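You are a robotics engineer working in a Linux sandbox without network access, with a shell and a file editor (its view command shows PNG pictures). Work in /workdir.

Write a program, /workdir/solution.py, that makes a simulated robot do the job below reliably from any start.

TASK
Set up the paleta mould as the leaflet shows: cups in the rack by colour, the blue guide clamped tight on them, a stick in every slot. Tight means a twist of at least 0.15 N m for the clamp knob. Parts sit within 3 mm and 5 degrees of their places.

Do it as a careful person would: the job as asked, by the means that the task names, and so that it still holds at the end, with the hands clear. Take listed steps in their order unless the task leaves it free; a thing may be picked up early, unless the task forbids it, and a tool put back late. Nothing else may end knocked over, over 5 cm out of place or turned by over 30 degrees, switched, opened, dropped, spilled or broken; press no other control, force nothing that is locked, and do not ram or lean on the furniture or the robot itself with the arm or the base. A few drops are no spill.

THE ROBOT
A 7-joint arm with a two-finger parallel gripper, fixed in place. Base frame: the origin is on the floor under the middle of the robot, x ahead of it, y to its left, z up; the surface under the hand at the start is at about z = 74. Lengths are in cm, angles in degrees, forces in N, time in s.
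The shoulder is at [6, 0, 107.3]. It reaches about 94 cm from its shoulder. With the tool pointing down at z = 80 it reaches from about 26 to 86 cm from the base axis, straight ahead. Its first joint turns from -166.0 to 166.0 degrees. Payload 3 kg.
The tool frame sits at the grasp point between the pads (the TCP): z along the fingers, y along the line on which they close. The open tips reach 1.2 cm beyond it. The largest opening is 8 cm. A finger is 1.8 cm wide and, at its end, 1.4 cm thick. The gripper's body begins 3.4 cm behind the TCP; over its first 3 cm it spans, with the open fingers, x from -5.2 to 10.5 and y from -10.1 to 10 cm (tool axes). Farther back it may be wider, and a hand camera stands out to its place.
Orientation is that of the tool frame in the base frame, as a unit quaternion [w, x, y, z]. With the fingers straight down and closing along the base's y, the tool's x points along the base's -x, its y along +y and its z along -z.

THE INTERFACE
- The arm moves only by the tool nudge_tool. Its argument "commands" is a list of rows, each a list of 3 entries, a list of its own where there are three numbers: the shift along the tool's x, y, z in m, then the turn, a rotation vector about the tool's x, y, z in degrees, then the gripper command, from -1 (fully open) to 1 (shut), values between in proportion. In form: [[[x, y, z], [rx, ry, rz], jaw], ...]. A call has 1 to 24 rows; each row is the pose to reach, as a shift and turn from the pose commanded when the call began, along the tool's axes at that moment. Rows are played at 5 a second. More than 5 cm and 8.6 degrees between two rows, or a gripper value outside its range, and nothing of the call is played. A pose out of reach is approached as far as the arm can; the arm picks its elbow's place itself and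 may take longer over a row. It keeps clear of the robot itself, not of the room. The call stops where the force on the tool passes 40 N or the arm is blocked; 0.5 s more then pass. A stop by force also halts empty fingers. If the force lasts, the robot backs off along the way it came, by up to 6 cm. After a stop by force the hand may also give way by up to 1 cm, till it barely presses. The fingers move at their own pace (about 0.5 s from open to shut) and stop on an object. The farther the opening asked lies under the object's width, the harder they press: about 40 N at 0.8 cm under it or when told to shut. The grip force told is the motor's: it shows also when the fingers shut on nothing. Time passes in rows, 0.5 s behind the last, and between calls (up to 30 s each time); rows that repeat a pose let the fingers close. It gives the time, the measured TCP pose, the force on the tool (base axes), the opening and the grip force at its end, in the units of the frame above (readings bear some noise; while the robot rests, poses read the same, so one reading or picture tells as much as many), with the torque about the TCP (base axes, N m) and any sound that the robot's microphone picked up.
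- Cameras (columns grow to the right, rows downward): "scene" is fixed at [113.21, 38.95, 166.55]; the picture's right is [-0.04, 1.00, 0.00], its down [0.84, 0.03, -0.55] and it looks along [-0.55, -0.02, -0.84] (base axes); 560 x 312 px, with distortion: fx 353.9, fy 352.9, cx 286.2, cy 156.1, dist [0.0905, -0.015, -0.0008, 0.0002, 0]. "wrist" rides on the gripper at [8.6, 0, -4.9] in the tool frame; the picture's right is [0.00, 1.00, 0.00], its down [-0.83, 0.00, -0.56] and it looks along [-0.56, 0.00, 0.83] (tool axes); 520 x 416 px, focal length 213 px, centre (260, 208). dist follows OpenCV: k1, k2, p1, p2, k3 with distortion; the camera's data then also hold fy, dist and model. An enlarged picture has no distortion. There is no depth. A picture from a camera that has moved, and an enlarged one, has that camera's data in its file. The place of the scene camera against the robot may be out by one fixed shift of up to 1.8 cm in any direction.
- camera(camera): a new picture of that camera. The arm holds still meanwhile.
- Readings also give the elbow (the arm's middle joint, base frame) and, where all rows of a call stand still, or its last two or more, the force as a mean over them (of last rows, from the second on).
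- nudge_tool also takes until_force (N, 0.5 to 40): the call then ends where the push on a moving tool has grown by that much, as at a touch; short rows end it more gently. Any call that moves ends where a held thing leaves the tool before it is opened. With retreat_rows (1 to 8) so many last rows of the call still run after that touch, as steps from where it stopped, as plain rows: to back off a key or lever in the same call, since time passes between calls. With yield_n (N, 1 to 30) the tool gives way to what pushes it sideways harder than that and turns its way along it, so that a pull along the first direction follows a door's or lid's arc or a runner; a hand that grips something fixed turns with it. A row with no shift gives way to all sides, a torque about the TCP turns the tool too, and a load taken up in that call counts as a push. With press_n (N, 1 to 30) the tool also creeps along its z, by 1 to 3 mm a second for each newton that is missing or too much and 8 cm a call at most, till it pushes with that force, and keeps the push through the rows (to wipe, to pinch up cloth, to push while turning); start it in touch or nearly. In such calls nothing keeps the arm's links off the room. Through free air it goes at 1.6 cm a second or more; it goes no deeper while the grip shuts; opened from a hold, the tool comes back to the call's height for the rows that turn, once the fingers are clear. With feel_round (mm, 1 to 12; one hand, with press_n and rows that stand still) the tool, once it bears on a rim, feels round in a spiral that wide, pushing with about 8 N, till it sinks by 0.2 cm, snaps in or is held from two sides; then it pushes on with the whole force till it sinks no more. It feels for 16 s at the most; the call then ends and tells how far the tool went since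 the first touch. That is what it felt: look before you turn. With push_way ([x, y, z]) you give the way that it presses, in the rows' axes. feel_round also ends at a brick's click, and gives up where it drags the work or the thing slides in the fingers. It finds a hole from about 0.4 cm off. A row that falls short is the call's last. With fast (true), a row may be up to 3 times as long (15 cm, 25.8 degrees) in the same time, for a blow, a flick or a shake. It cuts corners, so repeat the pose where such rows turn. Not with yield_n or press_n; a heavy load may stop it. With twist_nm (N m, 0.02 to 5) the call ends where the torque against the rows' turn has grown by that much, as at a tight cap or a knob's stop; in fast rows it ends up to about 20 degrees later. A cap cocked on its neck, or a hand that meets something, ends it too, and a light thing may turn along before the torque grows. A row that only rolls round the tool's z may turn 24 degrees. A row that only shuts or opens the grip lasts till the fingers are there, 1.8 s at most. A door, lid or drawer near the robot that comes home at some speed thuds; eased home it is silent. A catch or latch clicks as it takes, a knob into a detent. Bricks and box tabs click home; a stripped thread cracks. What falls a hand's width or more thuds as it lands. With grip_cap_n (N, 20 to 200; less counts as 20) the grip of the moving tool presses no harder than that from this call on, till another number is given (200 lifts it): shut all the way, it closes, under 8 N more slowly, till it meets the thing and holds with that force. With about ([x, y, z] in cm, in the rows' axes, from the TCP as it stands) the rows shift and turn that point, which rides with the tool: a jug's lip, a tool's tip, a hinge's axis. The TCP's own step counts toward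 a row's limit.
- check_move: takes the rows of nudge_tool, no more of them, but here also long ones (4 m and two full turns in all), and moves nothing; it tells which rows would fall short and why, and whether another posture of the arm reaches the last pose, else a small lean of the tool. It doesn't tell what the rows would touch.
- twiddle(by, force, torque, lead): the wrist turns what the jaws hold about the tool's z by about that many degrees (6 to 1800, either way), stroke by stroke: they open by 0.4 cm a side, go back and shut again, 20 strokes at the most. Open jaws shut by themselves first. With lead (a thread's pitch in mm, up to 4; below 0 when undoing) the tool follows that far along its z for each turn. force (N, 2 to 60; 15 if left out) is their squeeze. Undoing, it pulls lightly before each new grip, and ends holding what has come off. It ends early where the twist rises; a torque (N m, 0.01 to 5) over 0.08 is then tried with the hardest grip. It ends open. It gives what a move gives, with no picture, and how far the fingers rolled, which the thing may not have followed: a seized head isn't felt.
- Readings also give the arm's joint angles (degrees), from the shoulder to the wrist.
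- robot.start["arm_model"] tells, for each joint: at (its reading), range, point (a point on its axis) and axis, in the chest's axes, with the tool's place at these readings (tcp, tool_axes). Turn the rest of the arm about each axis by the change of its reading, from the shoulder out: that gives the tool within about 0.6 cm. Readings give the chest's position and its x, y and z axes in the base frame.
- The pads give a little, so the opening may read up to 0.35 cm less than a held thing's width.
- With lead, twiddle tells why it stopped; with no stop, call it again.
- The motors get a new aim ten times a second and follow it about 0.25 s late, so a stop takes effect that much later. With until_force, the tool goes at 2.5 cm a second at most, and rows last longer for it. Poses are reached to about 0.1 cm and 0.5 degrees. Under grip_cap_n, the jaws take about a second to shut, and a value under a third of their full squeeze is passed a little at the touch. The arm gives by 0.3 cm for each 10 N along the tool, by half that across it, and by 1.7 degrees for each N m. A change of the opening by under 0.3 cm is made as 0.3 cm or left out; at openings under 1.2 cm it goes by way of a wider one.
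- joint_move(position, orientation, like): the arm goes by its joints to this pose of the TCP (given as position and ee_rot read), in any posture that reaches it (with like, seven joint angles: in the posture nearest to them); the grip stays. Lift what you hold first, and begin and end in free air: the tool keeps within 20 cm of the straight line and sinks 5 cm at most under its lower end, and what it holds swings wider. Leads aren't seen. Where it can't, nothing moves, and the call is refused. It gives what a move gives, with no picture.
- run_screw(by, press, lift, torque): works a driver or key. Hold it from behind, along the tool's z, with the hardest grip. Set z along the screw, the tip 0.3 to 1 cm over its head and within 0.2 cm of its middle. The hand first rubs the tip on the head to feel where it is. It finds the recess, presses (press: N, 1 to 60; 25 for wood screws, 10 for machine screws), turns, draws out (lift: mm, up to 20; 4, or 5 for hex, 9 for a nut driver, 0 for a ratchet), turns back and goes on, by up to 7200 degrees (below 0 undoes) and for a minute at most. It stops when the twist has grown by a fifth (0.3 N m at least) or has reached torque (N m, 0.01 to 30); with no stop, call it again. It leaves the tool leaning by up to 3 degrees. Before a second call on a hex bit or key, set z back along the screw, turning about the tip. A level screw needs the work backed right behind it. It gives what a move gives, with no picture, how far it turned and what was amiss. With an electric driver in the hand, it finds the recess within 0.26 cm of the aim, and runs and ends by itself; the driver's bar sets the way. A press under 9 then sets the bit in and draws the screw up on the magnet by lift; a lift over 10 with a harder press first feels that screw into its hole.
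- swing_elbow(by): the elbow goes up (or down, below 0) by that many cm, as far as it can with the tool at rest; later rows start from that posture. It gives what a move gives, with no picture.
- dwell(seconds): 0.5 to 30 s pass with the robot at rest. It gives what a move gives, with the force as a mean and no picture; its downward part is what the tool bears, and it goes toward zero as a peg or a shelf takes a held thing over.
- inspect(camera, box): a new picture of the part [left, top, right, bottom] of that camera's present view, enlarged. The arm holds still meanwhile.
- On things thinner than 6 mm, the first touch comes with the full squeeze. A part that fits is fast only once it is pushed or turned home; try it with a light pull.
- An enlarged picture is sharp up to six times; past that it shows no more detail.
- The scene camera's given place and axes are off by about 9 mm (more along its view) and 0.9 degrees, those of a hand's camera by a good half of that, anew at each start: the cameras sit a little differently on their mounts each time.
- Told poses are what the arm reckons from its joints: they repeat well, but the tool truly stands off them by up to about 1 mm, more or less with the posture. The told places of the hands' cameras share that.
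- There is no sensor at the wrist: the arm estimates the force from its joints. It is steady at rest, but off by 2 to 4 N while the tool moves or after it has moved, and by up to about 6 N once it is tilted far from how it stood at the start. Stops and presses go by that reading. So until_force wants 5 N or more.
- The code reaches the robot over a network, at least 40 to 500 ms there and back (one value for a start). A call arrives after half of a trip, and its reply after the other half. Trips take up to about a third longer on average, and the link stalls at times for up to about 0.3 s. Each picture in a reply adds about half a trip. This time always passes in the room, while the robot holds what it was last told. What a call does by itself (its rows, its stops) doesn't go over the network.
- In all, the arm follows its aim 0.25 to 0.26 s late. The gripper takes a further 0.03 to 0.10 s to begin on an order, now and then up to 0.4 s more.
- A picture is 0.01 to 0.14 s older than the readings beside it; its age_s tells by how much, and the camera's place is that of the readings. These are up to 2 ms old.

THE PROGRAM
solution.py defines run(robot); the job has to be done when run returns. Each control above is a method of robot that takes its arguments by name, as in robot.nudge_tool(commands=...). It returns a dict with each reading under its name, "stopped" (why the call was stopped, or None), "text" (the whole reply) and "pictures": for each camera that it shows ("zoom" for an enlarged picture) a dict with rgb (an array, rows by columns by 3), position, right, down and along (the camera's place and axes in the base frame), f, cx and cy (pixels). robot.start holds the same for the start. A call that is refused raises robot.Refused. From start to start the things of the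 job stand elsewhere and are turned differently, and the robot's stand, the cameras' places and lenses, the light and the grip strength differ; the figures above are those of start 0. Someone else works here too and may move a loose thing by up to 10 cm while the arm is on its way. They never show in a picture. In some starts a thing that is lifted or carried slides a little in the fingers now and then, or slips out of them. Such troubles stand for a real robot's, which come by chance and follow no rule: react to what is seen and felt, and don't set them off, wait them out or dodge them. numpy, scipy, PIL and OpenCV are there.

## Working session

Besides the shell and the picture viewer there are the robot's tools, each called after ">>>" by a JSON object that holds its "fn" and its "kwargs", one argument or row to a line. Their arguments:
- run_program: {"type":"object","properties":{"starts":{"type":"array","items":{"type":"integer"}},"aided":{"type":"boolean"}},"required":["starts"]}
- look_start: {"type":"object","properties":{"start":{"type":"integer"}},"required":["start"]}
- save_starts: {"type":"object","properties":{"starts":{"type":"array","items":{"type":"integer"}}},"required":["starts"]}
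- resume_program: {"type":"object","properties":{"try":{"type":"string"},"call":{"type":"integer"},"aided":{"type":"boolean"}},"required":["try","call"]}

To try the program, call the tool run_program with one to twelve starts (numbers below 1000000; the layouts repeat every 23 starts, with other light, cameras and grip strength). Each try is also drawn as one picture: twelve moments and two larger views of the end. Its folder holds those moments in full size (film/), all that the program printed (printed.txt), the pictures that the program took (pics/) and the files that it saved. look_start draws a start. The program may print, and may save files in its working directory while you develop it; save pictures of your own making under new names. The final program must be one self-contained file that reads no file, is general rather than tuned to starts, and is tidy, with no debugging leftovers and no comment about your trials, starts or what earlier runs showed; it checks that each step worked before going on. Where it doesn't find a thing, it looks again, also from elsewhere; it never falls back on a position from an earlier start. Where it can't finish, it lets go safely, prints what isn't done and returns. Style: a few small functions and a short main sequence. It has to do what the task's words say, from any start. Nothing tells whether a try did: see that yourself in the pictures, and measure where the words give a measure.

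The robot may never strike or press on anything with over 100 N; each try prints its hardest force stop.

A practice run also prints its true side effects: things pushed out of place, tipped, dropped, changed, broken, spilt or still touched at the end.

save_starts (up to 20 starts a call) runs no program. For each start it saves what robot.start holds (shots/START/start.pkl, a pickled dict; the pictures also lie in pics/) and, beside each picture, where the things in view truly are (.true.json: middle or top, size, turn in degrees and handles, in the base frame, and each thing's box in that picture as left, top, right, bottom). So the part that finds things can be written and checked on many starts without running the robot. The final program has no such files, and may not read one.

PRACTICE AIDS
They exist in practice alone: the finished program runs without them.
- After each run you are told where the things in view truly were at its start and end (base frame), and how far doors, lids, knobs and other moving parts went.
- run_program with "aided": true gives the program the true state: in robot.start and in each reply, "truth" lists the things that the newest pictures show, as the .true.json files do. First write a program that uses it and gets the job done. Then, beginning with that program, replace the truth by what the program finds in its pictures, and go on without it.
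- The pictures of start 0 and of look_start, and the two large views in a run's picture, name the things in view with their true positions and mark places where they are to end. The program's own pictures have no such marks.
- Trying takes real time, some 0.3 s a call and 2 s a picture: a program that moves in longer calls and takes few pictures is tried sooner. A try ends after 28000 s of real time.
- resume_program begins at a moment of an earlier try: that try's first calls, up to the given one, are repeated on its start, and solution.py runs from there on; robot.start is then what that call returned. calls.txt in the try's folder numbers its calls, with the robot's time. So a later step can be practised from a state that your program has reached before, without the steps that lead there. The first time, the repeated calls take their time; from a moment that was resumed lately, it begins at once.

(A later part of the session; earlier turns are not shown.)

View /workdir/v/a.png

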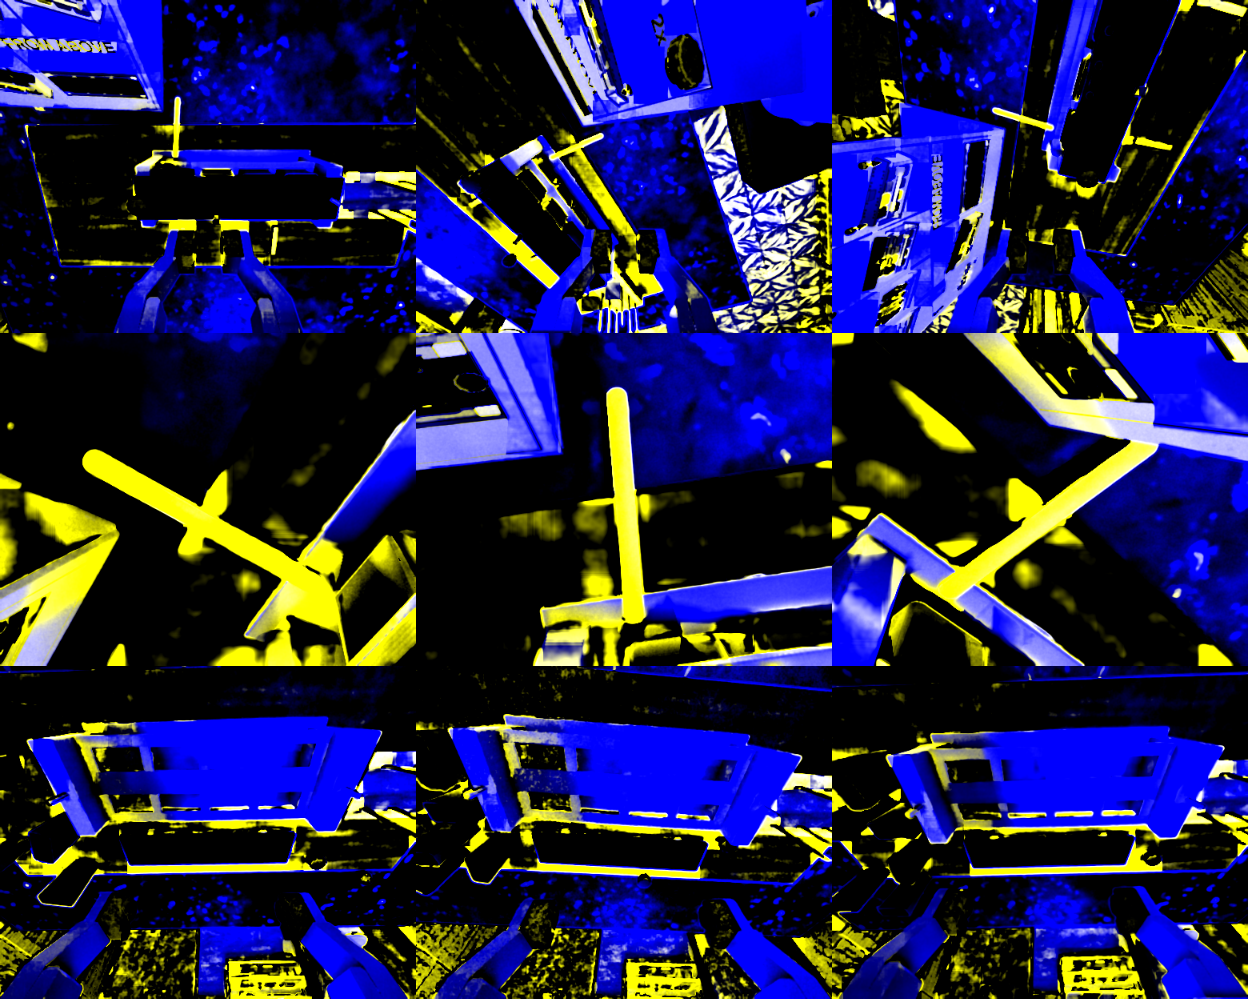

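```bash
cd /workdir; wc -l src/*.py dev/*.py; cat src/a_geom.py src/b_parts.py src/c_arm.py
```

```text
    83 src/a_geom.py
    61 src/b_parts.py
   172 src/c_arm.py
   205 src/d_see.py
   114 src/e_survey.py
   169 src/f_things.py
    99 src/g_bench.py
   124 src/h_find.py
    83 src/i_plan.py
   176 src/j_handle.py
   173 src/k_steps.py
    45 dev/ba0.py
    31 dev/ba1.py
    27 dev/col.py
    73 dev/dbg.py
    16 dev/g1.py
    17 dev/g2.py
    19 dev/g3.py
    41 dev/geo.py
    41 dev/lib.py
    27 dev/loadset.py
    11 dev/m.py
    14 dev/mont.py
    24 dev/o1.py
    17 dev/o10.py
    14 dev/o11.py
     9 dev/o12.py
    13 dev/o13.py
    15 dev/o14.py
    30 dev/o15.py
    14 dev/o16.py
    17 dev/o17.py
    20 dev/o18.py
    15 dev/o19.py
    33 dev/o2.py
     9 dev/o20.py
    24 dev/o3.py
    10 dev/o4.py
    15 dev/o5.py
     5 dev/o6.py
    22 dev/o7.py
    16 dev/o8.py
    16 dev/o9.py
    11 dev/pm.py
    34 dev/shots.py
    20 dev/t1.py
    17 dev/t2.py
    41 dev/t3.py
     9 dev/t4.py
    55 dev/t5.py
    20 dev/t6.py
    13 dev/t7.py
    16 dev/tab.py
  2395 total
"""Sets up the paleta mould: cups by colour, guide, two clamp knobs, eight sticks.

Lengths are in cm and angles in degrees; poses are 4x4 matrices in the base frame.
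"""
import itertools
from collections import namedtuple

import cv2
import numpy as np
from scipy.ndimage import binary_fill_holes
from scipy.optimize import least_squares
from scipy.spatial import ConvexHull
from scipy.spatial.transform import Rotation

X, Y, Z = np.eye(3)


class Trouble(Exception):
    """A step could not be done."""


# ---------------------------------------------------------------- poses

def shift(x=0.0, y=0.0, z=0.0):
    pose = np.eye(4)
    pose[:3, 3] = x, y, z
    return pose


def turn(x=0.0, y=0.0, z=0.0):
    """The pose that turns by a rotation vector."""
    pose = np.eye(4)
    pose[:3, :3] = cv2.Rodrigues(np.radians([x, y, z]).astype(float))[0]
    return pose


def inv(pose):
    return np.linalg.inv(pose)


def carry(pose, points):
    return np.asarray(points, float) @ pose[:3, :3].T + pose[:3, 3]


def rotvec(pose):
    return Rotation.from_matrix(pose[:3, :3]).as_rotvec(degrees=True)


def unit(v):
    return v / np.maximum(np.linalg.norm(v, axis=-1, keepdims=True), 1e-9)


def angle(a, b):
    return np.degrees(np.arccos(np.clip(unit(a) @ unit(b), -1, 1)))


def heading(v):
    return np.degrees(np.arctan2(v[1], v[0]))


def apart(a, b):
    return np.linalg.norm(a[:3, 3] - b[:3, 3])


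def level(point, yaw):
    return shift(*point) @ turn(z=yaw)


def downward(point, yaw, lean=0.0):
    """A tool pose whose camera looks toward yaw; with lean > 0 the fingers point that way too."""
    return level(point, yaw) @ turn(y=180 - lean)


def between(a, b, step=4.0, turn_step=7.0):
    """Poses on the straight way from a to b, without a."""
    spin = rotvec(inv(a) @ b)
    count = int(max(apart(a, b) / step, np.linalg.norm(spin) / turn_step)) + 1
    return [shift(*(b[:3, 3] - a[:3, 3]) * k) @ a @ turn(*spin * k)
            for k in np.arange(1, count + 1) / count]


def grid(*axes):
    return np.stack(np.meshgrid(*axes, indexing="ij"), -1)


# ---------------------------------------------------------------- what the things look like
# The rack's frame lies on the board, under the rack's middle: x toward its label, y along it.

BOARD_HEIGHT = 75.2
TABLE_DROP = 1.2
TABLE = (-32.0, -60.0, -6.0), (48.0, 60.0, -TABLE_DROP)
BOARD = (-11.0, -39.9, -TABLE_DROP), (21.8, 39.9, 0.0)
RACK_BOXES = [((-6.0, -15.4, 0), (6.0, 15.4, 0.3)), ((-5.2, -13.2, 0), (5.2, 13.2, 6.2)),
              ((-5.2, 13.1, 0), (5.2, 15.3, 9.3)), ((-5.2, -15.3, 0), (5.2, -13.1, 9.3)),
              ((-0.3, 13.9, 9), (0.3, 14.5, 11.5)), ((-0.3, -14.5, 9), (0.3, -13.9, 11.5))]
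SUPPORTS = [((10.0, y - 0.6, 0), (18.0, y + 0.6, 1.2)) for y in (-9.5, 9.5)]
COLUMNS = (-9.3, -3.1, 3.1, 9.3)
PLACES = [(x, y) for y in COLUMNS for x in (-2.6, 2.6)]
STUDS = (-14.2, 14.2)
WINDOW_TOP, BLOCK_TOP, STUD_TOP = 6.15, 9.3, 11.5
GUIDE_THICK = 0.8
GUIDE_TOP = BLOCK_TOP + GUIDE_THICK
DOTS = np.array([(x, y + side, 0) for x in (-2.4, 2.4) for y in COLUMNS for side in (-1.55, 1.55)])
HOLDER = (-4.8, -8.4, 0.0), (4.8, 8.4, 3.0)
HOLDER_PLACE, GUIDE_PLACE = (2.5, 29.8, 0.0), (14.0, 0.0, 2.0)
POCKETS = [(x, y) for y in (-6.3, -2.1, 2.1, 6.3) for x in (-3.0, 3.0)]
LEAFLET_WIDTH, LEAFLET_HEIGHT, LEAFLET_LEAN = 42.0, 29.9, 30.0
PADS = np.array([(0.9, -4.9, 1.04), (0.9, 4.9, 1.04)])
WOOD = np.array([190.0, 157.0, 112.0])
MARGIN = 0.65
CUP_SEAT, STICK_SEAT, STICK_LENGTH = 0.5, 0.9, 11.4
KNOB_TWIST = 0.3
COLOURS = ("red", "yellow", "green", "purple")


def outline(half_x, half_y, z=0.0, x=0.0, y=0.0):
    """The four edges of a level rectangle, each as its two ends, counter-clockwise."""
    return loop(np.array([(x + a * half_x, y + b * half_y, z) for a, b in ((1, 1), (-1, 1), (-1, -1), (1, -1))]))


def ring(half_x, half_y, z, radius, count=16):
    """Points round a level rectangle with rounded corners."""
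    a = (np.arange(count) + 0.5) * 2 * np.pi / count
    return np.stack([np.sign(np.cos(a)) * (half_x - radius) + radius * np.cos(a),
                     np.sign(np.sin(a)) * (half_y - radius) + radius * np.sin(a), np.full(count, z)], 1)


def loop(points):
    return np.stack([points, np.roll(points, -1, 0)], 1)


def box(pose, low, high):
    """An obstacle: the pose of its middle and its half sizes."""
    low, high = np.array(low, float), np.array(high, float)
    return pose @ shift(*(low + high) / 2), (high - low) / 2


RACK_EDGES = np.concatenate([outline(1.25, 2.54, WINDOW_TOP, x, y) for x, y in PLACES]
                            + [outline(5.0, 1.08, BLOCK_TOP, 0, y) for y in STUDS])
BOARD_EDGES = outline(16.4, 39.9, 0, 5.4)
GUIDE_EDGES = outline(3.4, 15.25)
HOLDER_EDGES = outline(4.8, 8.4, 3.0)
LEAFLET_FACE = shift(z=0.6) @ turn(y=-LEAFLET_LEAN) @ shift(z=LEAFLET_HEIGHT / 2) @ turn(y=90)
LEAFLET_EDGES = carry(LEAFLET_FACE, outline(LEAFLET_HEIGHT / 2, LEAFLET_WIDTH / 2))


# ---------------------------------------------------------------- the arm's shape and reach

def hand_balls(opening):
    """Balls (x, y, z, radius) in the tool's frame that stand for fingers, body, camera and mount."""
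    balls = []
    for side in (-1, 1):
        pad = opening / 2
        balls += [(x, side * (pad + y), z, 0.4) for x in (-0.5, 0.5) for y in (0.4, 1.0) for z in (0.8, 0.2, -0.4)]
        balls += [(x, side * (pad + y), z, 0.55) for x in (-0.45, 0.45) for y, z in ((1.4, -1.3), (2.0, -2.3), (2.1, -3.1))]
    balls += [(x, y, -4.3, 0.95) for x in (-1.15, 1.15) for y in np.linspace(-9.1, 9.1, 15)]
    balls += [(0, y, z, 2.6) for y in np.linspace(-7.6, 7.6, 7) for z in (-6.3, -9.0)]
    balls += [(x, y, z, 0.6) for x in (-4.75, -3.5) for y in (-1.05, 0, 1.05) for z in (-5.2, -8.0)]
    balls += [(9.3, 0, -6.3, 1.85), (6.8, 0, -7.8, 1.0), (5.0, 0, -8.7, 1.0)]
    balls += [(0, 0, -13.0, 4.7), (0, -6.0, -13.0, 3.6), (0, 8.5, -12.0, 2.2)]
    return np.array(balls)


def distance_to(boxes, points):
    """The signed distance of each point to the nearest box."""
    nearest = np.full(points.shape[:-1], 99.0)
    for pose, half in boxes:
        out = np.abs((points - pose[:3, 3]) @ pose[:3, :3]) - half
        nearest = np.minimum(nearest, np.linalg.norm(np.maximum(out, 0), axis=-1) + np.minimum(out.max(-1), 0))
    return nearest


def clearance(boxes, poses, balls):
    """For each pose, the least gap between the balls that ride on it and the boxes."""
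    poses = np.asarray(poses)
    points = balls[:, :3] @ poses[:, :3, :3].transpose(0, 2, 1) + poses[:, None, :3, 3]
    return (distance_to(boxes, points) - balls[:, 3]).min(1)


class Linkage:
    """Forward and inverse kinematics for many postures at once."""

    def __init__(self, start):
        model = start["arm_model"]
        chest = shift(*start["chest position"])
        chest[:3, :3] = np.transpose(start["chest axes"])
        self.points = carry(chest, model["point"])
        self.axes = unit(np.array(model["axis"]) @ chest[:3, :3].T)
        self.at, self.range = np.array(model["at"]), np.array(model["range"])
        self.tool = shift(*carry(chest, model["tcp"]))
        self.tool[:3, :3] = Rotation.from_matrix(chest[:3, :3] @ np.transpose(model["tool_axes"])).as_matrix()
        self.shoulder = self.points[1]
        p, a = self.points, self.axes
        forearm = [(22, 0, 5.8), (18, 4.5, 4.8), (13, 7.5, 3.4), (8, 8.5, 3.4), (12, 3, 4.0), (0, 7.5, 5.0), (0, 4, 5.2)]
        self.balls = {
            2: [(*p[2] - d * a[2], 5.8) for d in (1, 7, 13, 19)] + [(*p[3] + d * a[3], 5.5) for d in (-6, -2, 2, 6)],
            3: [(*p[4] - d * a[4], 5.8) for d in (28, 33)],
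            4: [(*p[4] - d * a[4] + side * a[5], radius) for d, side, radius in forearm],
            5: [(*p[4], 4.9), (*(p[4] + p[6] - 10.7 * a[6]) / 2, 4.9)] + [(*p[6] - d * a[6], 4.6) for d in (7, 11, 15)]}

    def frames(self, joints):
        """How each link has moved since the start, for rows of joint angles."""
        moved, frames = np.eye(4), []
        for i in range(7):
            spin = Rotation.from_rotvec(np.outer(joints[:, i] - self.at[i], self.axes[i]), degrees=True).as_matrix()
            step = np.tile(np.eye(4), (len(joints), 1, 1))
            step[:, :3, :3], step[:, :3, 3] = spin, self.points[i] - spin @ self.points[i]
            moved = moved @ step
            frames.append(moved)
        return frames

    def poses(self, joints):
        return self.frames(joints)[6] @ self.tool

    def solve(self, poses):
        """The elbow-up joint angles for each tool pose, and whether they reach it."""
        poses = np.asarray(poses)
        bearing = np.degrees(np.arctan2(*(poses[:, :3, 3] - self.shoulder).T[1::-1]))
        joints = np.tile([0.0, 30, 0, 95, 0, 55, 0], (len(poses), 1))
        joints[:, 0] = bearing
        joints[:, 6] = bearing - np.degrees(np.arctan2(-poses[:, 0, 1], poses[:, 1, 1]))
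        free = [0, 1, 3, 4, 5, 6]
        for damping in np.geomspace(8, 0.02, 22):
            frames = self.frames(joints)
            now = frames[6] @ self.tool
            spin = Rotation.from_matrix(poses[:, :3, :3] @ now[:, :3, :3].transpose(0, 2, 1)).as_rotvec()
            miss = np.concatenate([poses[:, :3, 3] - now[:, :3, 3], 20 * spin], 1)
            axes = np.stack([frames[i][:, :3, :3] @ self.axes[i] for i in free], 1)
            pivots = np.stack([frames[i][:, :3, :3] @ self.points[i] + frames[i][:, :3, 3] for i in free], 1)
            rates = np.concatenate([np.cross(axes, now[:, None, :3, 3] - pivots), 20 * axes], 2)
            step = np.linalg.solve(rates @ rates.transpose(0, 2, 1) + damping ** 2 * np.eye(6), rates @ miss[..., None])
            joints[:, free] += np.clip(np.degrees(step[..., 0]), -25, 25)
            joints[:, 3] = np.maximum(joints[:, 3], 31)
        joints[:, 6] = (joints[:, 6] - self.range[6].mean() + 180) % 360 + self.range[6].mean() - 180
        spare = np.array([8, 3, 0, 12, 60, 12, 14])
        inside = (joints > self.range[:, 0] + spare) & (joints < self.range[:, 1] - spare)
        return joints, (np.linalg.norm(miss, axis=1) < 0.05) & inside.all(1)

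    def clearance(self, boxes, joints):
        frames = self.frames(joints)
        return np.min([clearance(boxes, frames[i], np.array(balls)) for i, balls in self.balls.items()], 0)


# ---------------------------------------------------------------- moving and looking

class Arm:
    """The robot, in absolute poses, with its corrected cameras."""

    def __init__(self, robot):
        self.robot = robot
        self.linkage = Linkage(robot.start)
        self.opening = 8.0
        self.mounts = []
        self.skew = {"wrist": np.eye(4), "scene": np.eye(4)}
        self.gain = {"wrist": np.ones(3), "scene": np.ones(3)}
        self.note(robot.start)
        self.steady(robot.start["pictures"]["wrist"])

    def note(self, reply):
        w, x, y, z = reply["ee_rot"]
        self.pose = shift(*reply["position"])
        self.pose[:3, :3] = Rotation.from_quat([x, y, z, w]).as_matrix()
        self.joints, self.width = np.array(reply["joint angles"]), reply["width"]
        self.force, self.steadied = np.array(reply["force"]), False
        return reply

    def steady(self, picture):
        """Takes the tool's pose from the hand camera's place, which is told with less noise."""
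        camera = camera_pose(picture)
        if not self.steadied:
            self.mounts.append(inv(self.pose) @ camera)
        mount = np.mean(self.mounts, 0)
        mount[:3, :3] = Rotation.from_matrix(mount[:3, :3]).as_matrix()
        self.pose, self.steadied = camera @ inv(mount), True

    def follow(self, poses, **options):
        """Moves through the poses; gives the reason for a stop, or None."""
        for first in range(0, len(poses), 24):
            steps = [inv(self.pose) @ pose for pose in poses[first:first + 24]]
            rows = [[(step[:3, 3] / 100).tolist(), rotvec(step).tolist(), 1 - self.opening / 4] for step in steps]
            reply = self.note(self.robot.nudge_tool(commands=rows, **options))
            if reply["stopped"]:
                return reply["stopped"]
        return None

    def line(self, pose, step=3.0, **options):
        return self.follow(between(self.pose, pose, step) + [pose], **options)

    def rise(self, height, step=3.0):
        return self.line(shift(z=height) @ self.pose, step)

    def jaws(self, opening, **options):
        self.opening = float(np.clip(opening, 0, 8))
        self.follow([self.pose] * 3, **options)

    def raise_elbow(self):
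        if abs(self.joints[2]) > 20:
            self.note(self.robot.swing_elbow(by=15))

    def look(self, camera="wrist"):
        picture = self.robot.camera(camera=camera)["pictures"][camera]
        if camera == "wrist":
            self.steady(picture)
        return View(self, camera, picture)

    def zoom(self, view, points, margin=8):
        """An enlarged picture of the points, or the view itself where that gains nothing."""
        size = np.array(view.rgb.shape[1::-1])
        pixels = view.project(np.reshape(points, (-1, 3)))
        low, high = np.clip(pixels.min(0) - margin, 0, size), np.clip(pixels.max(0) + margin, 0, size)
        if (high - low).min() < 4 or ((high - low) / size).max() > 0.85:
            return view
        half = np.maximum((high - low) / 2, size / 12)
        middle = np.clip((low + high) / 2, half, size - half)
        frame = [int(v) for v in (*middle - half, *middle + half)]
        return View(self, view.camera, self.robot.inspect(camera=view.camera, box=frame)["pictures"]["zoom"])
```

```bash
cd /workdir; cat src/d_see.py src/e_survey.py src/f_things.py
```

```text
# ---------------------------------------------------------------- pictures

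def camera_pose(picture):
    pose = shift(*picture["position"])
    pose[:3, :3] = Rotation.from_matrix(np.transpose([picture[k] for k in ("right", "down", "along")])).as_matrix()
    return pose


class View:
    """One picture with its camera."""

    def __init__(self, arm, camera, picture):
        self.arm, self.camera, self.rgb = arm, camera, picture["rgb"]
        self.told, self.tool, self.width = camera_pose(picture), arm.pose, arm.width
        self.focal = np.array([picture["f"], picture.get("fy", picture["f"])])
        self.centre = np.array([picture["cx"], picture["cy"]]) - 0.5
        self.dist = picture.get("dist")
        self.tints = {}

    @property
    def pose(self):
        return self.told @ self.arm.skew[self.camera]

    def project(self, points):
        local = carry(inv(self.pose), points)
        flat = np.clip(local[..., :2] / np.maximum(local[..., 2:], 1e-3), -9, 9)
        if self.dist is not None:
            k1, k2, p1, p2, k3 = self.dist
            x, y = flat[..., 0], flat[..., 1]
            r = np.minimum(x * x + y * y, 1.5)
            flat = flat * (1 + r * (k1 + r * (k2 + r * k3)))[..., None] + np.stack(
                [2 * p1 * x * y + p2 * (r + 2 * x * x), p1 * (r + 2 * y * y) + 2 * p2 * x * y], -1)
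        return flat * self.focal + self.centre

    def scale(self, points):
        """Pixels to the cm at the points."""
        return self.focal[0] / np.linalg.norm(points - self.pose[:3, 3], axis=-1)

    def sees(self, points):
        """Which points lie in the picture and are not hidden by the hand that carries the camera."""
        pixels = self.project(points)
        seen = ((pixels > 2) & (pixels < np.array(self.rgb.shape[1::-1]) - 3)).all(-1)
        if self.camera == "wrist":
            eye, local = carry(inv(self.tool), self.pose[:3, 3]), carry(inv(self.tool), points)
            for x in (1.0, 0.0, -1.0):
                share = (x - eye[0]) / np.minimum(local[..., 0] - eye[0], -1e-3)
                hit = eye + share[..., None] * (local - eye)
                aside = np.abs(hit[..., 1]) - self.width / 2
                finger = (aside > -0.1) & (aside < 1.6 + 0.5 * np.maximum(-hit[..., 2], 0)) & (hit[..., 2] < 1.35)
                seen &= ~((share < 1) & (finger | (hit[..., 2] < -2.6)))
        return seen

    def sample(self, image, points):
        return pick(image, self.project(points))

    def tint(self, name):
        """A map of how much each pixel looks like the named material; 0.5 is the border."""
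        self.tints = self.tints or tints(self.rgb * self.arm.gain[self.camera], self.focal[0])
        return self.tints[name]


def pick(image, pixels):
    """The image's values at pixels of any array shape."""
    flat = np.float32(pixels).reshape(-1, 2)
    padded = np.concatenate([flat, np.zeros((-len(flat) % 256, 2), np.float32)]).reshape(-1, 256, 2)
    values = cv2.remap(image, padded, None, cv2.INTER_LINEAR, borderMode=cv2.BORDER_REPLICATE)
    return values.reshape(-1, *image.shape[2:])[:len(flat)].reshape(*pixels.shape[:-1], *image.shape[2:])


def ramp(value, low, high):
    return np.clip((value - low) / (high - low), 0, 1)


def tints(rgb, focal):
    """For each material, a map of how much each pixel looks like it."""
    rgb = cv2.GaussianBlur(np.float32(rgb), (0, 0), 0.7)
    r, g, b = np.moveaxis(rgb, -1, 0)
    total = r + g + b + 10
    u, v = (r - g) / total, (g - b) / total
    maps = {"red": ramp(u, 0.2, 0.34) * ramp(v, 0.19, 0.12),
            "yellow": ramp(v - 0.35 * u, 0.115, 0.19) * ramp(u, -0.02, 0.04),
            "green": ramp(np.minimum(-u, v), 0.02, 0.1),
            "purple": ramp(np.minimum(1.5 * u, -v), 0.02, 0.12),
            "brass": ramp(v + 0.5 * u, 0.2, 0.27) * ramp(u, 0.0, 0.05),
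            "black": ramp(total, 330, 200) * ramp(u + v, -0.085, -0.04) * ramp(u + v, 0.2, 0.13),
            "blue": ramp(-v, 0.03, 0.1) * ramp(u, 0.05, 0.02) * ramp(u - v, 0.0, 0.035),
            "warm": (r - b) / (r + b + 6),
            "wood": ramp(u + v, 0.03, 0.1) * ramp(total, 50, 110),
            "white": ramp(np.abs(u + v - 0.03), 0.13, 0.09) * ramp(total, 200, 330),
            "any": np.sqrt(rgb / 255)}
    hollows = {name: binary_fill_holes(maps[name] > 0.5) & (maps[name] <= 0.5) for name in COLOURS}
    for name in COLOURS:
        maps[name][np.any(list(hollows.values()), 0)] = 0
        maps[name][hollows[name]] = 1
    maps["cup"] = np.max([maps[name] for name in COLOURS], 0)
    maps["black"] *= 1 - maps["cup"]
    maps["knob"] = np.maximum(maps["black"], maps["brass"])
    pale = cv2.GaussianBlur(np.log(g + 8) - 3 * u + 0.6 * maps["wood"], (0, 0), focal / 300)
    ridge = cv2.morphologyEx(pale, cv2.MORPH_TOPHAT, np.ones((int(focal / 24) * 2 + 1,) * 2, np.uint8))
    maps["stick"] = ramp(ridge, 0.05, 0.14) * maps["wood"] * (1 - maps["cup"])
    return maps


def balance(view, rack):
    """Sets the camera's colour gains so that the board's wood has its usual colour."""
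    points = carry(rack, grid(np.arange(-10, 21.0), np.arange(-38, 39.0), [0.0]).reshape(-1, 3))
    colours = view.sample(np.float32(view.rgb), points[view.sees(points)])
    warm = (colours[:, 0] - colours[:, 2]) / (colours[:, 0] + colours[:, 2] + 6)
    colours = colours[(warm > np.percentile(warm, 45)) & (warm < np.percentile(warm, 85))]
    view.arm.gain[view.camera] = WOOD / np.median(colours[colours[:, 1] >= np.median(colours[:, 1])], 0)
    view.tints = {}


# ---------------------------------------------------------------- fitting edges

def along(edges, spacing):
    """Points spread along the edges, and the way each edge runs."""
    counts = np.round(np.linalg.norm(edges[:, 1] - edges[:, 0], axis=1) / spacing + 0.3).astype(int)
    which = np.repeat(np.arange(len(edges)), counts)
    share = (np.arange(len(which)) - np.repeat(np.cumsum(counts) - counts, counts) + 0.5) / counts[which]
    ways = edges[which, 1] - edges[which, 0]
    return edges[which, 0] + ways * share[:, None], unit(ways)


def silhouette(view, pose, corners):
    """The edges that bound a convex body in the picture; the body lies to their left."""
    return loop(corners[cv2.convexHull(np.float32(view.project(carry(pose, corners))), clockwise=True, returnPoints=False)[:, 0]])


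def snap(view, pose, edges, material, reach):
    """Searches across the edges, up to reach cm, for where the picture shows them."""
    points, ways = along(edges, max(0.2, np.linalg.norm(edges[:, 1] - edges[:, 0], axis=1).sum() / 300))
    seen = view.sees(carry(pose, points))
    points, ways = points[seen], ways[seen]
    if len(points) < 4:
        return None
    pixels, scale = view.project(carry(pose, points)), view.scale(carry(pose, points))
    run = unit(view.project(carry(pose, points + 0.02 * ways)) - pixels)
    normal = np.stack([-run[:, 1], run[:, 0]], 1)
    span = np.maximum(reach * scale, 2.5)
    offsets = span[:, None] * np.linspace(-1, 1, 25)
    spots = pixels[:, None] + offsets[..., None] * normal[:, None]
    gap = np.maximum(span / 10, 0.8)[:, None, None] * normal[:, None]

    def drop(image, gap):
        return np.mean([pick(image, spots + k * run[:, None] - gap) - pick(image, spots + k * run[:, None] + gap) for k in (-1.5, 0, 1.5)], 0)

    change = drop(view.tint("any"), gap)
    step = 3 * np.linalg.norm(change, axis=-1)
    if material == "dark":
        step = np.maximum(-2 * change.sum(-1), 0)
    elif material == "warm":
        step = np.maximum(drop(view.tint(material), gap), 0)
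    elif material != "any":
        step *= np.clip(drop(view.tint(material), 2.5 * gap) + (0.1 if reach > 0.3 else 0.7), 0.05, 1)
    best = np.clip((step * (1 - 0.5 * np.linspace(-1, 1, 25) ** 2)).argmax(1), 1, 23)
    rows = np.arange(len(best))
    before, peak, after = step[rows, best - 1], step[rows, best], step[rows, best + 1]
    nudge = np.clip((after - before) / np.maximum(4 * peak - 2 * (before + after), 1e-4), -1, 1)
    found = pixels + (offsets[rows, best] + nudge * span / 12)[:, None] * normal
    return points, found, normal, np.clip(peak / 0.25, 0, 1), 1 / np.maximum(scale * reach / 5, 0.6)


def fit(views, pose, shape, spread, reaches, about=np.eye(4)):
    """Moves a pose till the shape's edges meet the pictures' edges.

    shape(view, pose) lists (edges, material); spread holds the expected errors of the three shifts
    and turns, in the frame `about` of the thing, with 0 for those that stay. Gives the pose and the
    share of the edges that was found.
    """
    spread = np.array(spread, float)
    free, values, base, back = spread > 0, np.zeros(np.count_nonzero(spread)), pose @ about, inv(about)

    def posed(values):
        full = np.zeros(6)
        full[free] = values * spread[free]
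        return base @ shift(*full[:3]) @ turn(*full[3:]) @ back

    def misses(values):
        moved = posed(values)
        return np.concatenate([((view.project(carry(moved, points)) - found) * normal).sum(1) * sharpness
                               for view, (points, found, normal, _, sharpness) in matches])

    share = 0.0
    for reach in reaches:
        matches = [(view, snap(view, pose, edges, material, reach)) for view in views for edges, material in shape(view, pose)]
        matches = [(view, match) for view, match in matches if match]
        if not matches:
            return pose, 0.0
        strength = np.concatenate([match[3] for _, match in matches])
        miss = misses(values)
        slope = np.stack([misses(values + 1e-3 * row) - miss for row in np.eye(len(values))], 1) / 1e-3
        step = np.zeros(len(values))
        for softness in (4, 2, 1.5, 1, 1):
            weight = strength / (1 + ((miss + slope @ step) / softness) ** 2) ** 2
            step = -np.linalg.solve((slope.T * weight) @ slope + 4 * np.eye(len(values)), (slope.T * weight) @ miss + 4 * values)
        values = values + step
        pose, share = posed(values), np.mean(strength * (np.abs(miss + slope @ step) < 1.5))
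    return pose, share


def fixed(edges, material="any"):
    return lambda view, pose: [(edges, material)]


# ---------------------------------------------------------------- the board and what is fixed on it

def overhead(view, material, pose, half, cell):
    """A material's map as seen from above on the plane of pose; rows run along x."""
    axis = np.arange(-half, half + cell / 2, cell)
    points = carry(pose, grid(axis, axis, [0.0])[:, :, 0])
    return view.sample(view.tint(material), points), view.sees(points)


def best_match(picture, pattern, cell, yaws):
    """The level pose, from the picture's middle, at which the pattern fits best, and how well."""
    size, best = len(picture), (-1.0, None)
    pattern = np.float32(pattern - pattern.mean())
    for yaw in yaws:
        turned = cv2.warpAffine(picture, cv2.getRotationMatrix2D(((size - 1) / 2,) * 2, -yaw, 1), (size, size),
                                borderMode=cv2.BORDER_REPLICATE)
        _, score, _, corner = cv2.minMaxLoc(cv2.matchTemplate(turned, pattern, cv2.TM_CCORR) / (pattern ** 2).sum())
        if score > best[0]:
            best = score, turn(z=yaw) @ shift(*(np.array(corner[::-1]) + np.array(pattern.shape) / 2 - size / 2) * cell)
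    return best[1], best[0]


def find_board(view):
    """The rack's frame, roughly: a warm board on a cool table, with the blue guide on the label's side."""
    x, y = np.moveaxis(grid(np.arange(-24, 24.1), np.arange(-48, 48.1)), -1, 0)
    pattern = np.where((np.abs(x) < 16.4) & (np.abs(y) < 39.9), np.where(np.abs(y) < 16, 0.5, 1.0), 0.0)
    plane = shift(z=BOARD_HEIGHT)
    warm, seen = overhead(view, "warm", plane, 130, 1.0)
    pose, score = best_match(np.where(seen, np.clip(warm, -0.1, 0.25), np.float32(0.03)), pattern, 1.0, np.arange(0, 180, 3))
    if score < 0.12:
        return None
    middle = plane @ pose
    balance(view, middle @ shift(-5.4))
    guide = spot_guide(view, middle @ shift(z=2))
    if guide is None:
        return None
    rack = middle @ turn(z=0 if (inv(middle) @ guide)[0, 3] > 0 else 180) @ shift(-5.4)
    return fit([view], rack, fixed(BOARD_EDGES, "warm"), (3, 3, 0, 0, 0, 3), (3, 1.5, 0.8))[0]


def find_leaflet(view, rack):
    """The leaflet's foot: where a pale panel that faces the board stands out most from what is round it."""
    points, ways = along(LEAFLET_EDGES, 2.5)
    outward = np.cross(ways, LEAFLET_FACE[:3, 2])
    spots = grid(np.arange(-30, -8, 0.7), np.arange(-42, 42, 0.7), [-TABLE_DROP]).reshape(-1, 1, 3)
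    pale, best = view.tint("any").min(-1) + view.tint("any")[..., 0], (-9, None)
    for yaw in np.arange(-16, 17, 2):
        inner, outer = (carry(rack, spots + carry(turn(z=yaw), points + side * outward)) for side in (-0.7, 0.7))
        score = (np.clip(view.sample(pale, inner) - view.sample(pale, outer), -0.15, 0.25) * view.sees(outer)).mean(1)
        if score.max() > best[0]:
            best = score.max(), rack @ level(spots[score.argmax(), 0], yaw)
    return best[1] if best[0] > 0.05 else None


def find_dots(view, pose, reach):
    """The pixel of each of the guide's dark dots near where pose puts it; NaN where there is none."""
    patch = grid(*[np.arange(-reach - 0.6, reach + 0.61, 0.04)] * 2, [0.0])[:, :, 0]
    middle, found = len(patch) // 2, np.full((len(DOTS), 2), np.nan)
    for i, dot in enumerate(DOTS):
        values = view.sample(view.tint("any")[..., 2].copy(), carry(pose, dot + patch)) ** 2
        ground = np.percentile(values, 75)
        dark = np.clip((ground - values) / max(ground - np.percentile(values, 3), 1e-3), 0, 1)
        count, labels, stats, centres = cv2.connectedComponentsWithStats(np.uint8(dark > 0.5))
        round_ones = [k for k in range(1, count) if 170 < stats[k, 4] < 420 and 14 < stats[k, 2:4].min() and stats[k, 2:4].max() < 26]
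        if round_ones and values.min() < 0.8 * ground:
            k = min(round_ones, key=lambda k: np.linalg.norm(centres[k] - middle))
            weight = np.clip(dark * 1.6 - 0.3, 0, 1) * cv2.dilate(np.uint8(labels == k), np.ones((5, 5)))
            spot = carry(pose, dot + (patch * weight[..., None]).sum((0, 1)) / weight.sum())
            if view.sees(spot + 0.4 * np.array([X, -X, Y, -Y])).all():
                found[i] = view.project(spot)
    return found


def spot_guide(view, near, half=26):
    """The guide's pose, roughly, on the plane of near."""
    x, y = np.moveaxis(grid(np.arange(-5, 5.1, 0.25), np.arange(-17, 17.1, 0.25)), -1, 0)
    blue, seen = overhead(view, "blue", near, half, 0.25)
    pose, score = best_match(blue * seen, (np.abs(x) < 3.4) & (np.abs(y) < 15.25), 0.25, np.arange(-90, 90, 1.5))
    return near @ pose if score > 0.15 else None


def find_pads(view):
    """The pixels of the outer corners of the two dark finger pads."""
    steps, corners = np.arange(-0.6, 0.6, 0.01), PADS.copy()
    for corner in corners:
        outward = np.sign(corner[1]) * Y
        for across, run in ((outward, -Z), (Z, -outward)):
            points = corner + grid(steps, np.arange(0.3, 0.7, 0.05)) @ [across, run]
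            bright = view.sample(view.tint("any"), carry(view.tool, points)).mean((1, 2))
            corner += across * steps[np.convolve(np.gradient(bright), np.hanning(15), "same").argmax()]
    return view.project(carry(view.tool, corners))


def calibrate(arm, views, guesses, pads):
    """Finds how the hand camera truly sits, and the guide's pose, from its dots and from views of the open fingers."""
    dots = [find_dots(view, guess, 0.7) for view, guess in zip(views, guesses)]
    if sum(np.isfinite(found[:, 0]).sum() >= 8 for found in dots) < 3:
        return None
    corners = np.median([find_pads(view) for view in pads], 0) if pads else None

    def misses(values):
        arm.skew["wrist"] = shift(*values[:3]) @ turn(*values[3:6])
        points = carry(guesses[0] @ shift(*values[6:9]) @ turn(z=values[9]), DOTS)
        far = [np.nan_to_num((view.project(points) - found) / view.scale(points)[:, None] / 0.02).ravel()
               for view, found in zip(views, dots)]
        near = [(view.project(carry(view.tool, PADS)) - corners).ravel() / 0.07 for view in pads[-1:]]
        return np.concatenate(far + near + [values[:6] / 0.6, values[8:9] / 0.03])

    values = least_squares(misses, np.zeros(10)).x
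    values = least_squares(misses, values, loss="soft_l1").x
    left = np.abs(misses(values))
    return guesses[0] @ shift(*values[6:9]) @ turn(z=values[9]) if np.median(left[left > 0]) < 2 else None


# ---------------------------------------------------------------- loose parts

Hold = namedtuple("Hold", "pose width cost final")


class Kind:
    """A kind of part: its convex bodies, the ways it can lie and how many sides it has that look alike."""

    def __init__(self, name, bodies, rests, sides, cell, least, grip, marks=None):
        self.name, self.bodies, self.sides, self.marks = name, bodies, sides, marks
        self.least, self.grip, self.holds = least, grip, []
        self.boxes = [(corners.min(0), corners.max(0)) for corners, _ in bodies]
        self.corners = np.concatenate([corners for corners, _ in bodies])
        self.low, self.high = self.corners.min(0), self.corners.max(0)
        self.middle = (self.low + self.high) / 2
        self.faces = ConvexHull(self.corners).equations
        points = self.middle + grid(*[np.arange(-k, k + 1) * cell for k in ((self.high - self.middle) / cell + 2).astype(int)]).reshape(-1, 3)
        depth = self.depth(points)
        deep = depth > min(0.2, depth.max() / 2)
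        self.inside, self.shell = points[deep], points[(depth < -0.4) & (depth > -0.4 - cell)]
        self.balls = np.concatenate([np.column_stack([points, depth])[deep][::2], np.pad(self.corners[::2], ((0, 0), (0, 1)))])
        self.rests = [shift(*-carry(rest, self.middle)[:2], -carry(rest, self.corners)[:, 2].min()) @ rest for rest in rests]

    def depth(self, points):
        """How far inside the part the points lie."""
        return -(points @ self.faces[:, :3].T + self.faces[:, 3]).max(-1)

    def add_holds(self, yaw, width, heights, tilts, backs, cost=0.0, final=False):
        """Ways to grip across a width: tilted from the part's axis, and drawn back toward the fingertips."""
        hand = hand_balls(width + 2 * MARGIN)
        for height, tilt, back in itertools.product(heights, tilts, backs):
            for tilt in {tilt, -tilt}:
                pose = downward((0, 0, height), yaw, tilt) @ shift(z=-back)
                bite = max(self.depth(carry(pose, (0, 0, z))) - 0.4 * z for z in (0.2, 0.6, 1.0))
                if bite > 0 and clearance([box(np.eye(4), *corners) for corners in self.boxes], [pose], hand)[0] > 0.25:
                    self.holds.append(Hold(pose, width, cost + 0.2 * back + ramp(bite, 0.6, 0), final))


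def lathe(*profile):
    return np.concatenate([ring(radius, radius, z, radius, 24) for radius, z in profile])


def prism(half_x, half_y, radius, *heights):
    return np.concatenate([ring(half_x, half_y, z, radius) for z in heights])


CUP = Kind("cup", [(np.concatenate([ring(0.95, 2.25, 0, 0.3), ring(1.25, 2.55, 8.8, 0.4)]), None)],
           [turn(), turn(y=91.8), turn(x=91.8), turn(x=180)], sides=2, cell=0.8, least=0.7, grip=20,
           marks=loop(ring(1.1, 2.4, 8.8, 0.25)))
CUP.add_holds(90, 2.5, (7.8, 7.2), (0, 12, 24), (0, 0.6), final=True)
CUP.add_holds(90, 2.5, (7.8, 7.2), (35, 45, 55, 65), (0, 0.6))
CUP.add_holds(0, 5.1, (7.8, 7.2), (0, 12, 24, 35, 45, 55, 65), (0, 0.6), 0.2)
CUP.add_holds(90, 2.4, (2.0, 4.4, 6.5), (60, 75, 90, 105, 120, 135), (0.6, 1.5, 2.1), 0.2)
CUP.add_holds(0, 4.9, (2.0, 4.4, 6.5), (60, 75, 90, 105, 120, 135), (0.3, 0.7), 0.2)
KNOB = Kind("knob", [(lathe((1.3, 0.65), (1.42, 0.85), (1.42, 1.9), (1.25, 2.1)), "black"), (lathe((0.9, 0), (0.9, 0.65)), "brass")],
            [turn(), turn(y=90), turn(x=180)], sides=24, cell=0.5, least=0.55, grip=200)
KNOB.add_holds(0, 2.8, (1.4,), (0,), (0.25,), final=True)
KNOB.add_holds(0, 2.8, (1.4,), (15, 28, 40, 48), (0.25, 0.6), 0.3, final=True)
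KNOB.add_holds(0, 2.8, (1.4,), (48, 62, 75, 90, 105, 118, 132, 140, 152, 180), (0.25, 0.6, 1.0), 0.3)
GUIDE = Kind("guide", [(prism(3.4, 15.3, 0.05, -GUIDE_THICK, 0), None), (prism(0.55, 2.2, 0.2, 0, 2.2), None)],
             [turn()], sides=1, cell=1.0, least=0.5, grip=200,
             marks=np.concatenate([loop(ring(0.385, 0.385, 0, 0.385, 10) + dot) for dot in DOTS]))
GUIDE.add_holds(0, 4.4, (1.5,), (0, 12, 24), (0,), final=True)
GUIDE.add_holds(180, 4.4, (1.5,), (0, 12, 24), (0,), final=True)
STICK = Kind("stick", [(carry(shift(z=STICK_LENGTH / 2) @ turn(y=90), prism(STICK_LENGTH / 2, 0.5, 0.5, -0.1, 0.1)), None)],
             [turn(y=90)], sides=2, cell=0.5, least=0.35, grip=40)
STICK.holds += [Hold(downward((0, y, STICK_LENGTH - 0.3), 90, tilt), 0.2, abs(y), True) for y in (0, 0.3, -0.3) for tilt in (0, 14, -14)]


class Thing:
    """One loose part, and where it is thought to be."""

    def __init__(self, kind, material, pose=None):
        self.kind, self.material, self.pose = kind, material, pose
        self.name = f"{material} cup" if kind is CUP else kind.name
        self.in_hand, self.sure, self.astray, self.done = None, False, False, False

    @property
    def middle(self):
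        return carry(self.pose, self.kind.middle)

    def bodies(self, view, pose):
        """Its bodies with their materials, the farthest from the camera first."""
        eye = carry(inv(pose), view.pose[:3, 3])
        return sorted([(corners, material or self.material) for corners, material in self.kind.bodies],
                      key=lambda body: -np.linalg.norm(body[0].mean(0) - eye))

    def shape(self, view, pose):
        edges = [(silhouette(view, pose, corners), material) for corners, material in self.bodies(view, pose)]
        if self.kind.marks is not None and angle(carry(inv(pose), view.pose[:3, 3]) - self.kind.marks[0, 0], Z) < 75:
            edges.append((self.kind.marks, "dark"))
        return edges


def ground(boxes, points):
    """The height of the highest level top under each point."""
    height = np.zeros(points.shape[:-1])
    for pose, half in boxes:
        over = (np.abs((points - pose[:3, 3]) @ pose[:3, :2]) < half[:2]).all(-1)
        height = np.where(over & (pose[2, 2] > 0.99), np.maximum(height, pose[2, 3] + half[2]), height)
    return height


def evidence(view, material, points):
    """How much the picture shows the material at the points, and where no other cup is in the way."""
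    value = view.sample(view.tint(material), points)
    return value, view.sees(points) & (view.sample(view.tint("cup"), points) - value < 0.5)


def agreement(views, thing, pose):
    """From 0 to 1, how well the thing's image at the pose covers its colours; None where no view can tell."""
    middle, span = carry(pose, thing.kind.middle), np.linalg.norm(thing.kind.high - thing.kind.middle) + 1
    shared = total = 0.0
    for view in views:
        across = unit(np.cross(middle - view.pose[:3, 3], view.pose[:3, 1]))
        down = unit(np.cross(middle - view.pose[:3, 3], across))
        points = middle + grid(*[np.linspace(-span, span, 70)] * 2).reshape(-1, 2) @ [across, down]
        pixels, drawn, near = view.project(points), np.full(len(points), -1), False
        bodies = thing.bodies(view, pose)
        for i, (corners, _) in enumerate(bodies):
            sides = ConvexHull(view.project(carry(pose, corners)), qhull_options="QJ").equations
            outside = (pixels @ sides[:, :2].T + sides[:, 2]).max(1) / view.scale(middle)
            drawn, near = np.where(outside < 0, i, drawn), near | (outside < 0.6)
        open_ = near & evidence(view, thing.material, points)[1]
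        if open_.sum() > 0.3 * near.sum():
            for i, (_, material) in enumerate(bodies):
                value, mask = view.sample(view.tint(material), points[open_]), drawn[open_] == i
                shared, total = shared + 2 * value[mask].sum(), total + value.sum() + mask.sum()
    return shared / total if total else None


def settle(views, thing, pose, spread, reaches=(0.8, 0.5, 0.3, 0.2, 0.12)):
    """Fits a thing to the pictures, with the spread along the base's axes; gives a score and the pose."""
    about = inv(pose) @ shift(*carry(pose, thing.kind.middle))
    pose, _ = fit(views, pose, thing.shape, spread, reaches, about)
    return agreement(views, thing, pose) or 0.0, pose


def search(views, thing, floors, others, middle, half):
    """The score and the pose of the best way a thing could rest within half of the middle."""
    kind, cell = thing.kind, 0.5
    corner = np.array([*middle[:2] - half, BOARD_HEIGHT - TABLE_DROP + cell / 2])
    flat = corner + grid(*[np.arange(0, 2 * half, cell)] * 2, [0.0])[:, :, 0]
    floor = ground(floors, flat)
    space = flat[:, :, None] + np.arange(0, 14, cell)[:, None] * Z
    shown, seen = np.zeros((2, *space.shape[:-1]))
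    for view in views:
        value, open_ = evidence(view, thing.material, space)
        shown, seen = shown + value * open_, seen + open_
    filled = (shown / np.maximum(seen, 2)) ** 3 * (space[..., 2] > floor[..., None])
    busy = filled > 0.05
    filled[busy] *= distance_to(others, space[busy]) > 0.5
    heap = cv2.GaussianBlur((filled * (space[..., 2] < floor[..., None] + kind.high.max())).sum(2), (0, 0), 2)
    peaks = np.argwhere((heap == cv2.dilate(heap, np.ones((9, 9)))) & (heap > 0.2))
    guesses = []
    for peak, rest in itertools.product(peaks[np.argsort(-heap[tuple(peaks.T)])[:5]], kind.rests):
        spots = tuple(np.clip(peak + grid(*[np.arange(-5, 6)] * 2).reshape(-1, 2), 0, len(flat) - 1).T)
        spots = np.column_stack([flat[spots][:, :2], floor[spots]])
        for yaw in np.arange(0, 360 / kind.sides if abs(rest[2, 2]) > 0.9 else 360, 30):
            scores = 0
            for points, sign in ((kind.inside, 1), (kind.shell[::3], -1)):
                cells = np.round((spots[:, None] + carry(turn(z=yaw) @ rest, points) - corner) / cell).astype(int)
                scores = scores + sign * filled[tuple(np.moveaxis(np.clip(cells, 0, np.array(filled.shape) - 1), -1, 0))].mean(-1)
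            guesses.append((scores.max(), level(spots[scores.argmax()], yaw) @ rest))
    guesses.sort(key=lambda guess: -guess[0])
    fits = [settle(views, thing, pose, (1, 1, 0.05, 0, 0, 20)) for score, pose in guesses[:14] if score > 0.55 * guesses[0][0]]
    return max(fits, key=lambda found: found[0], default=(0.0, None))
```

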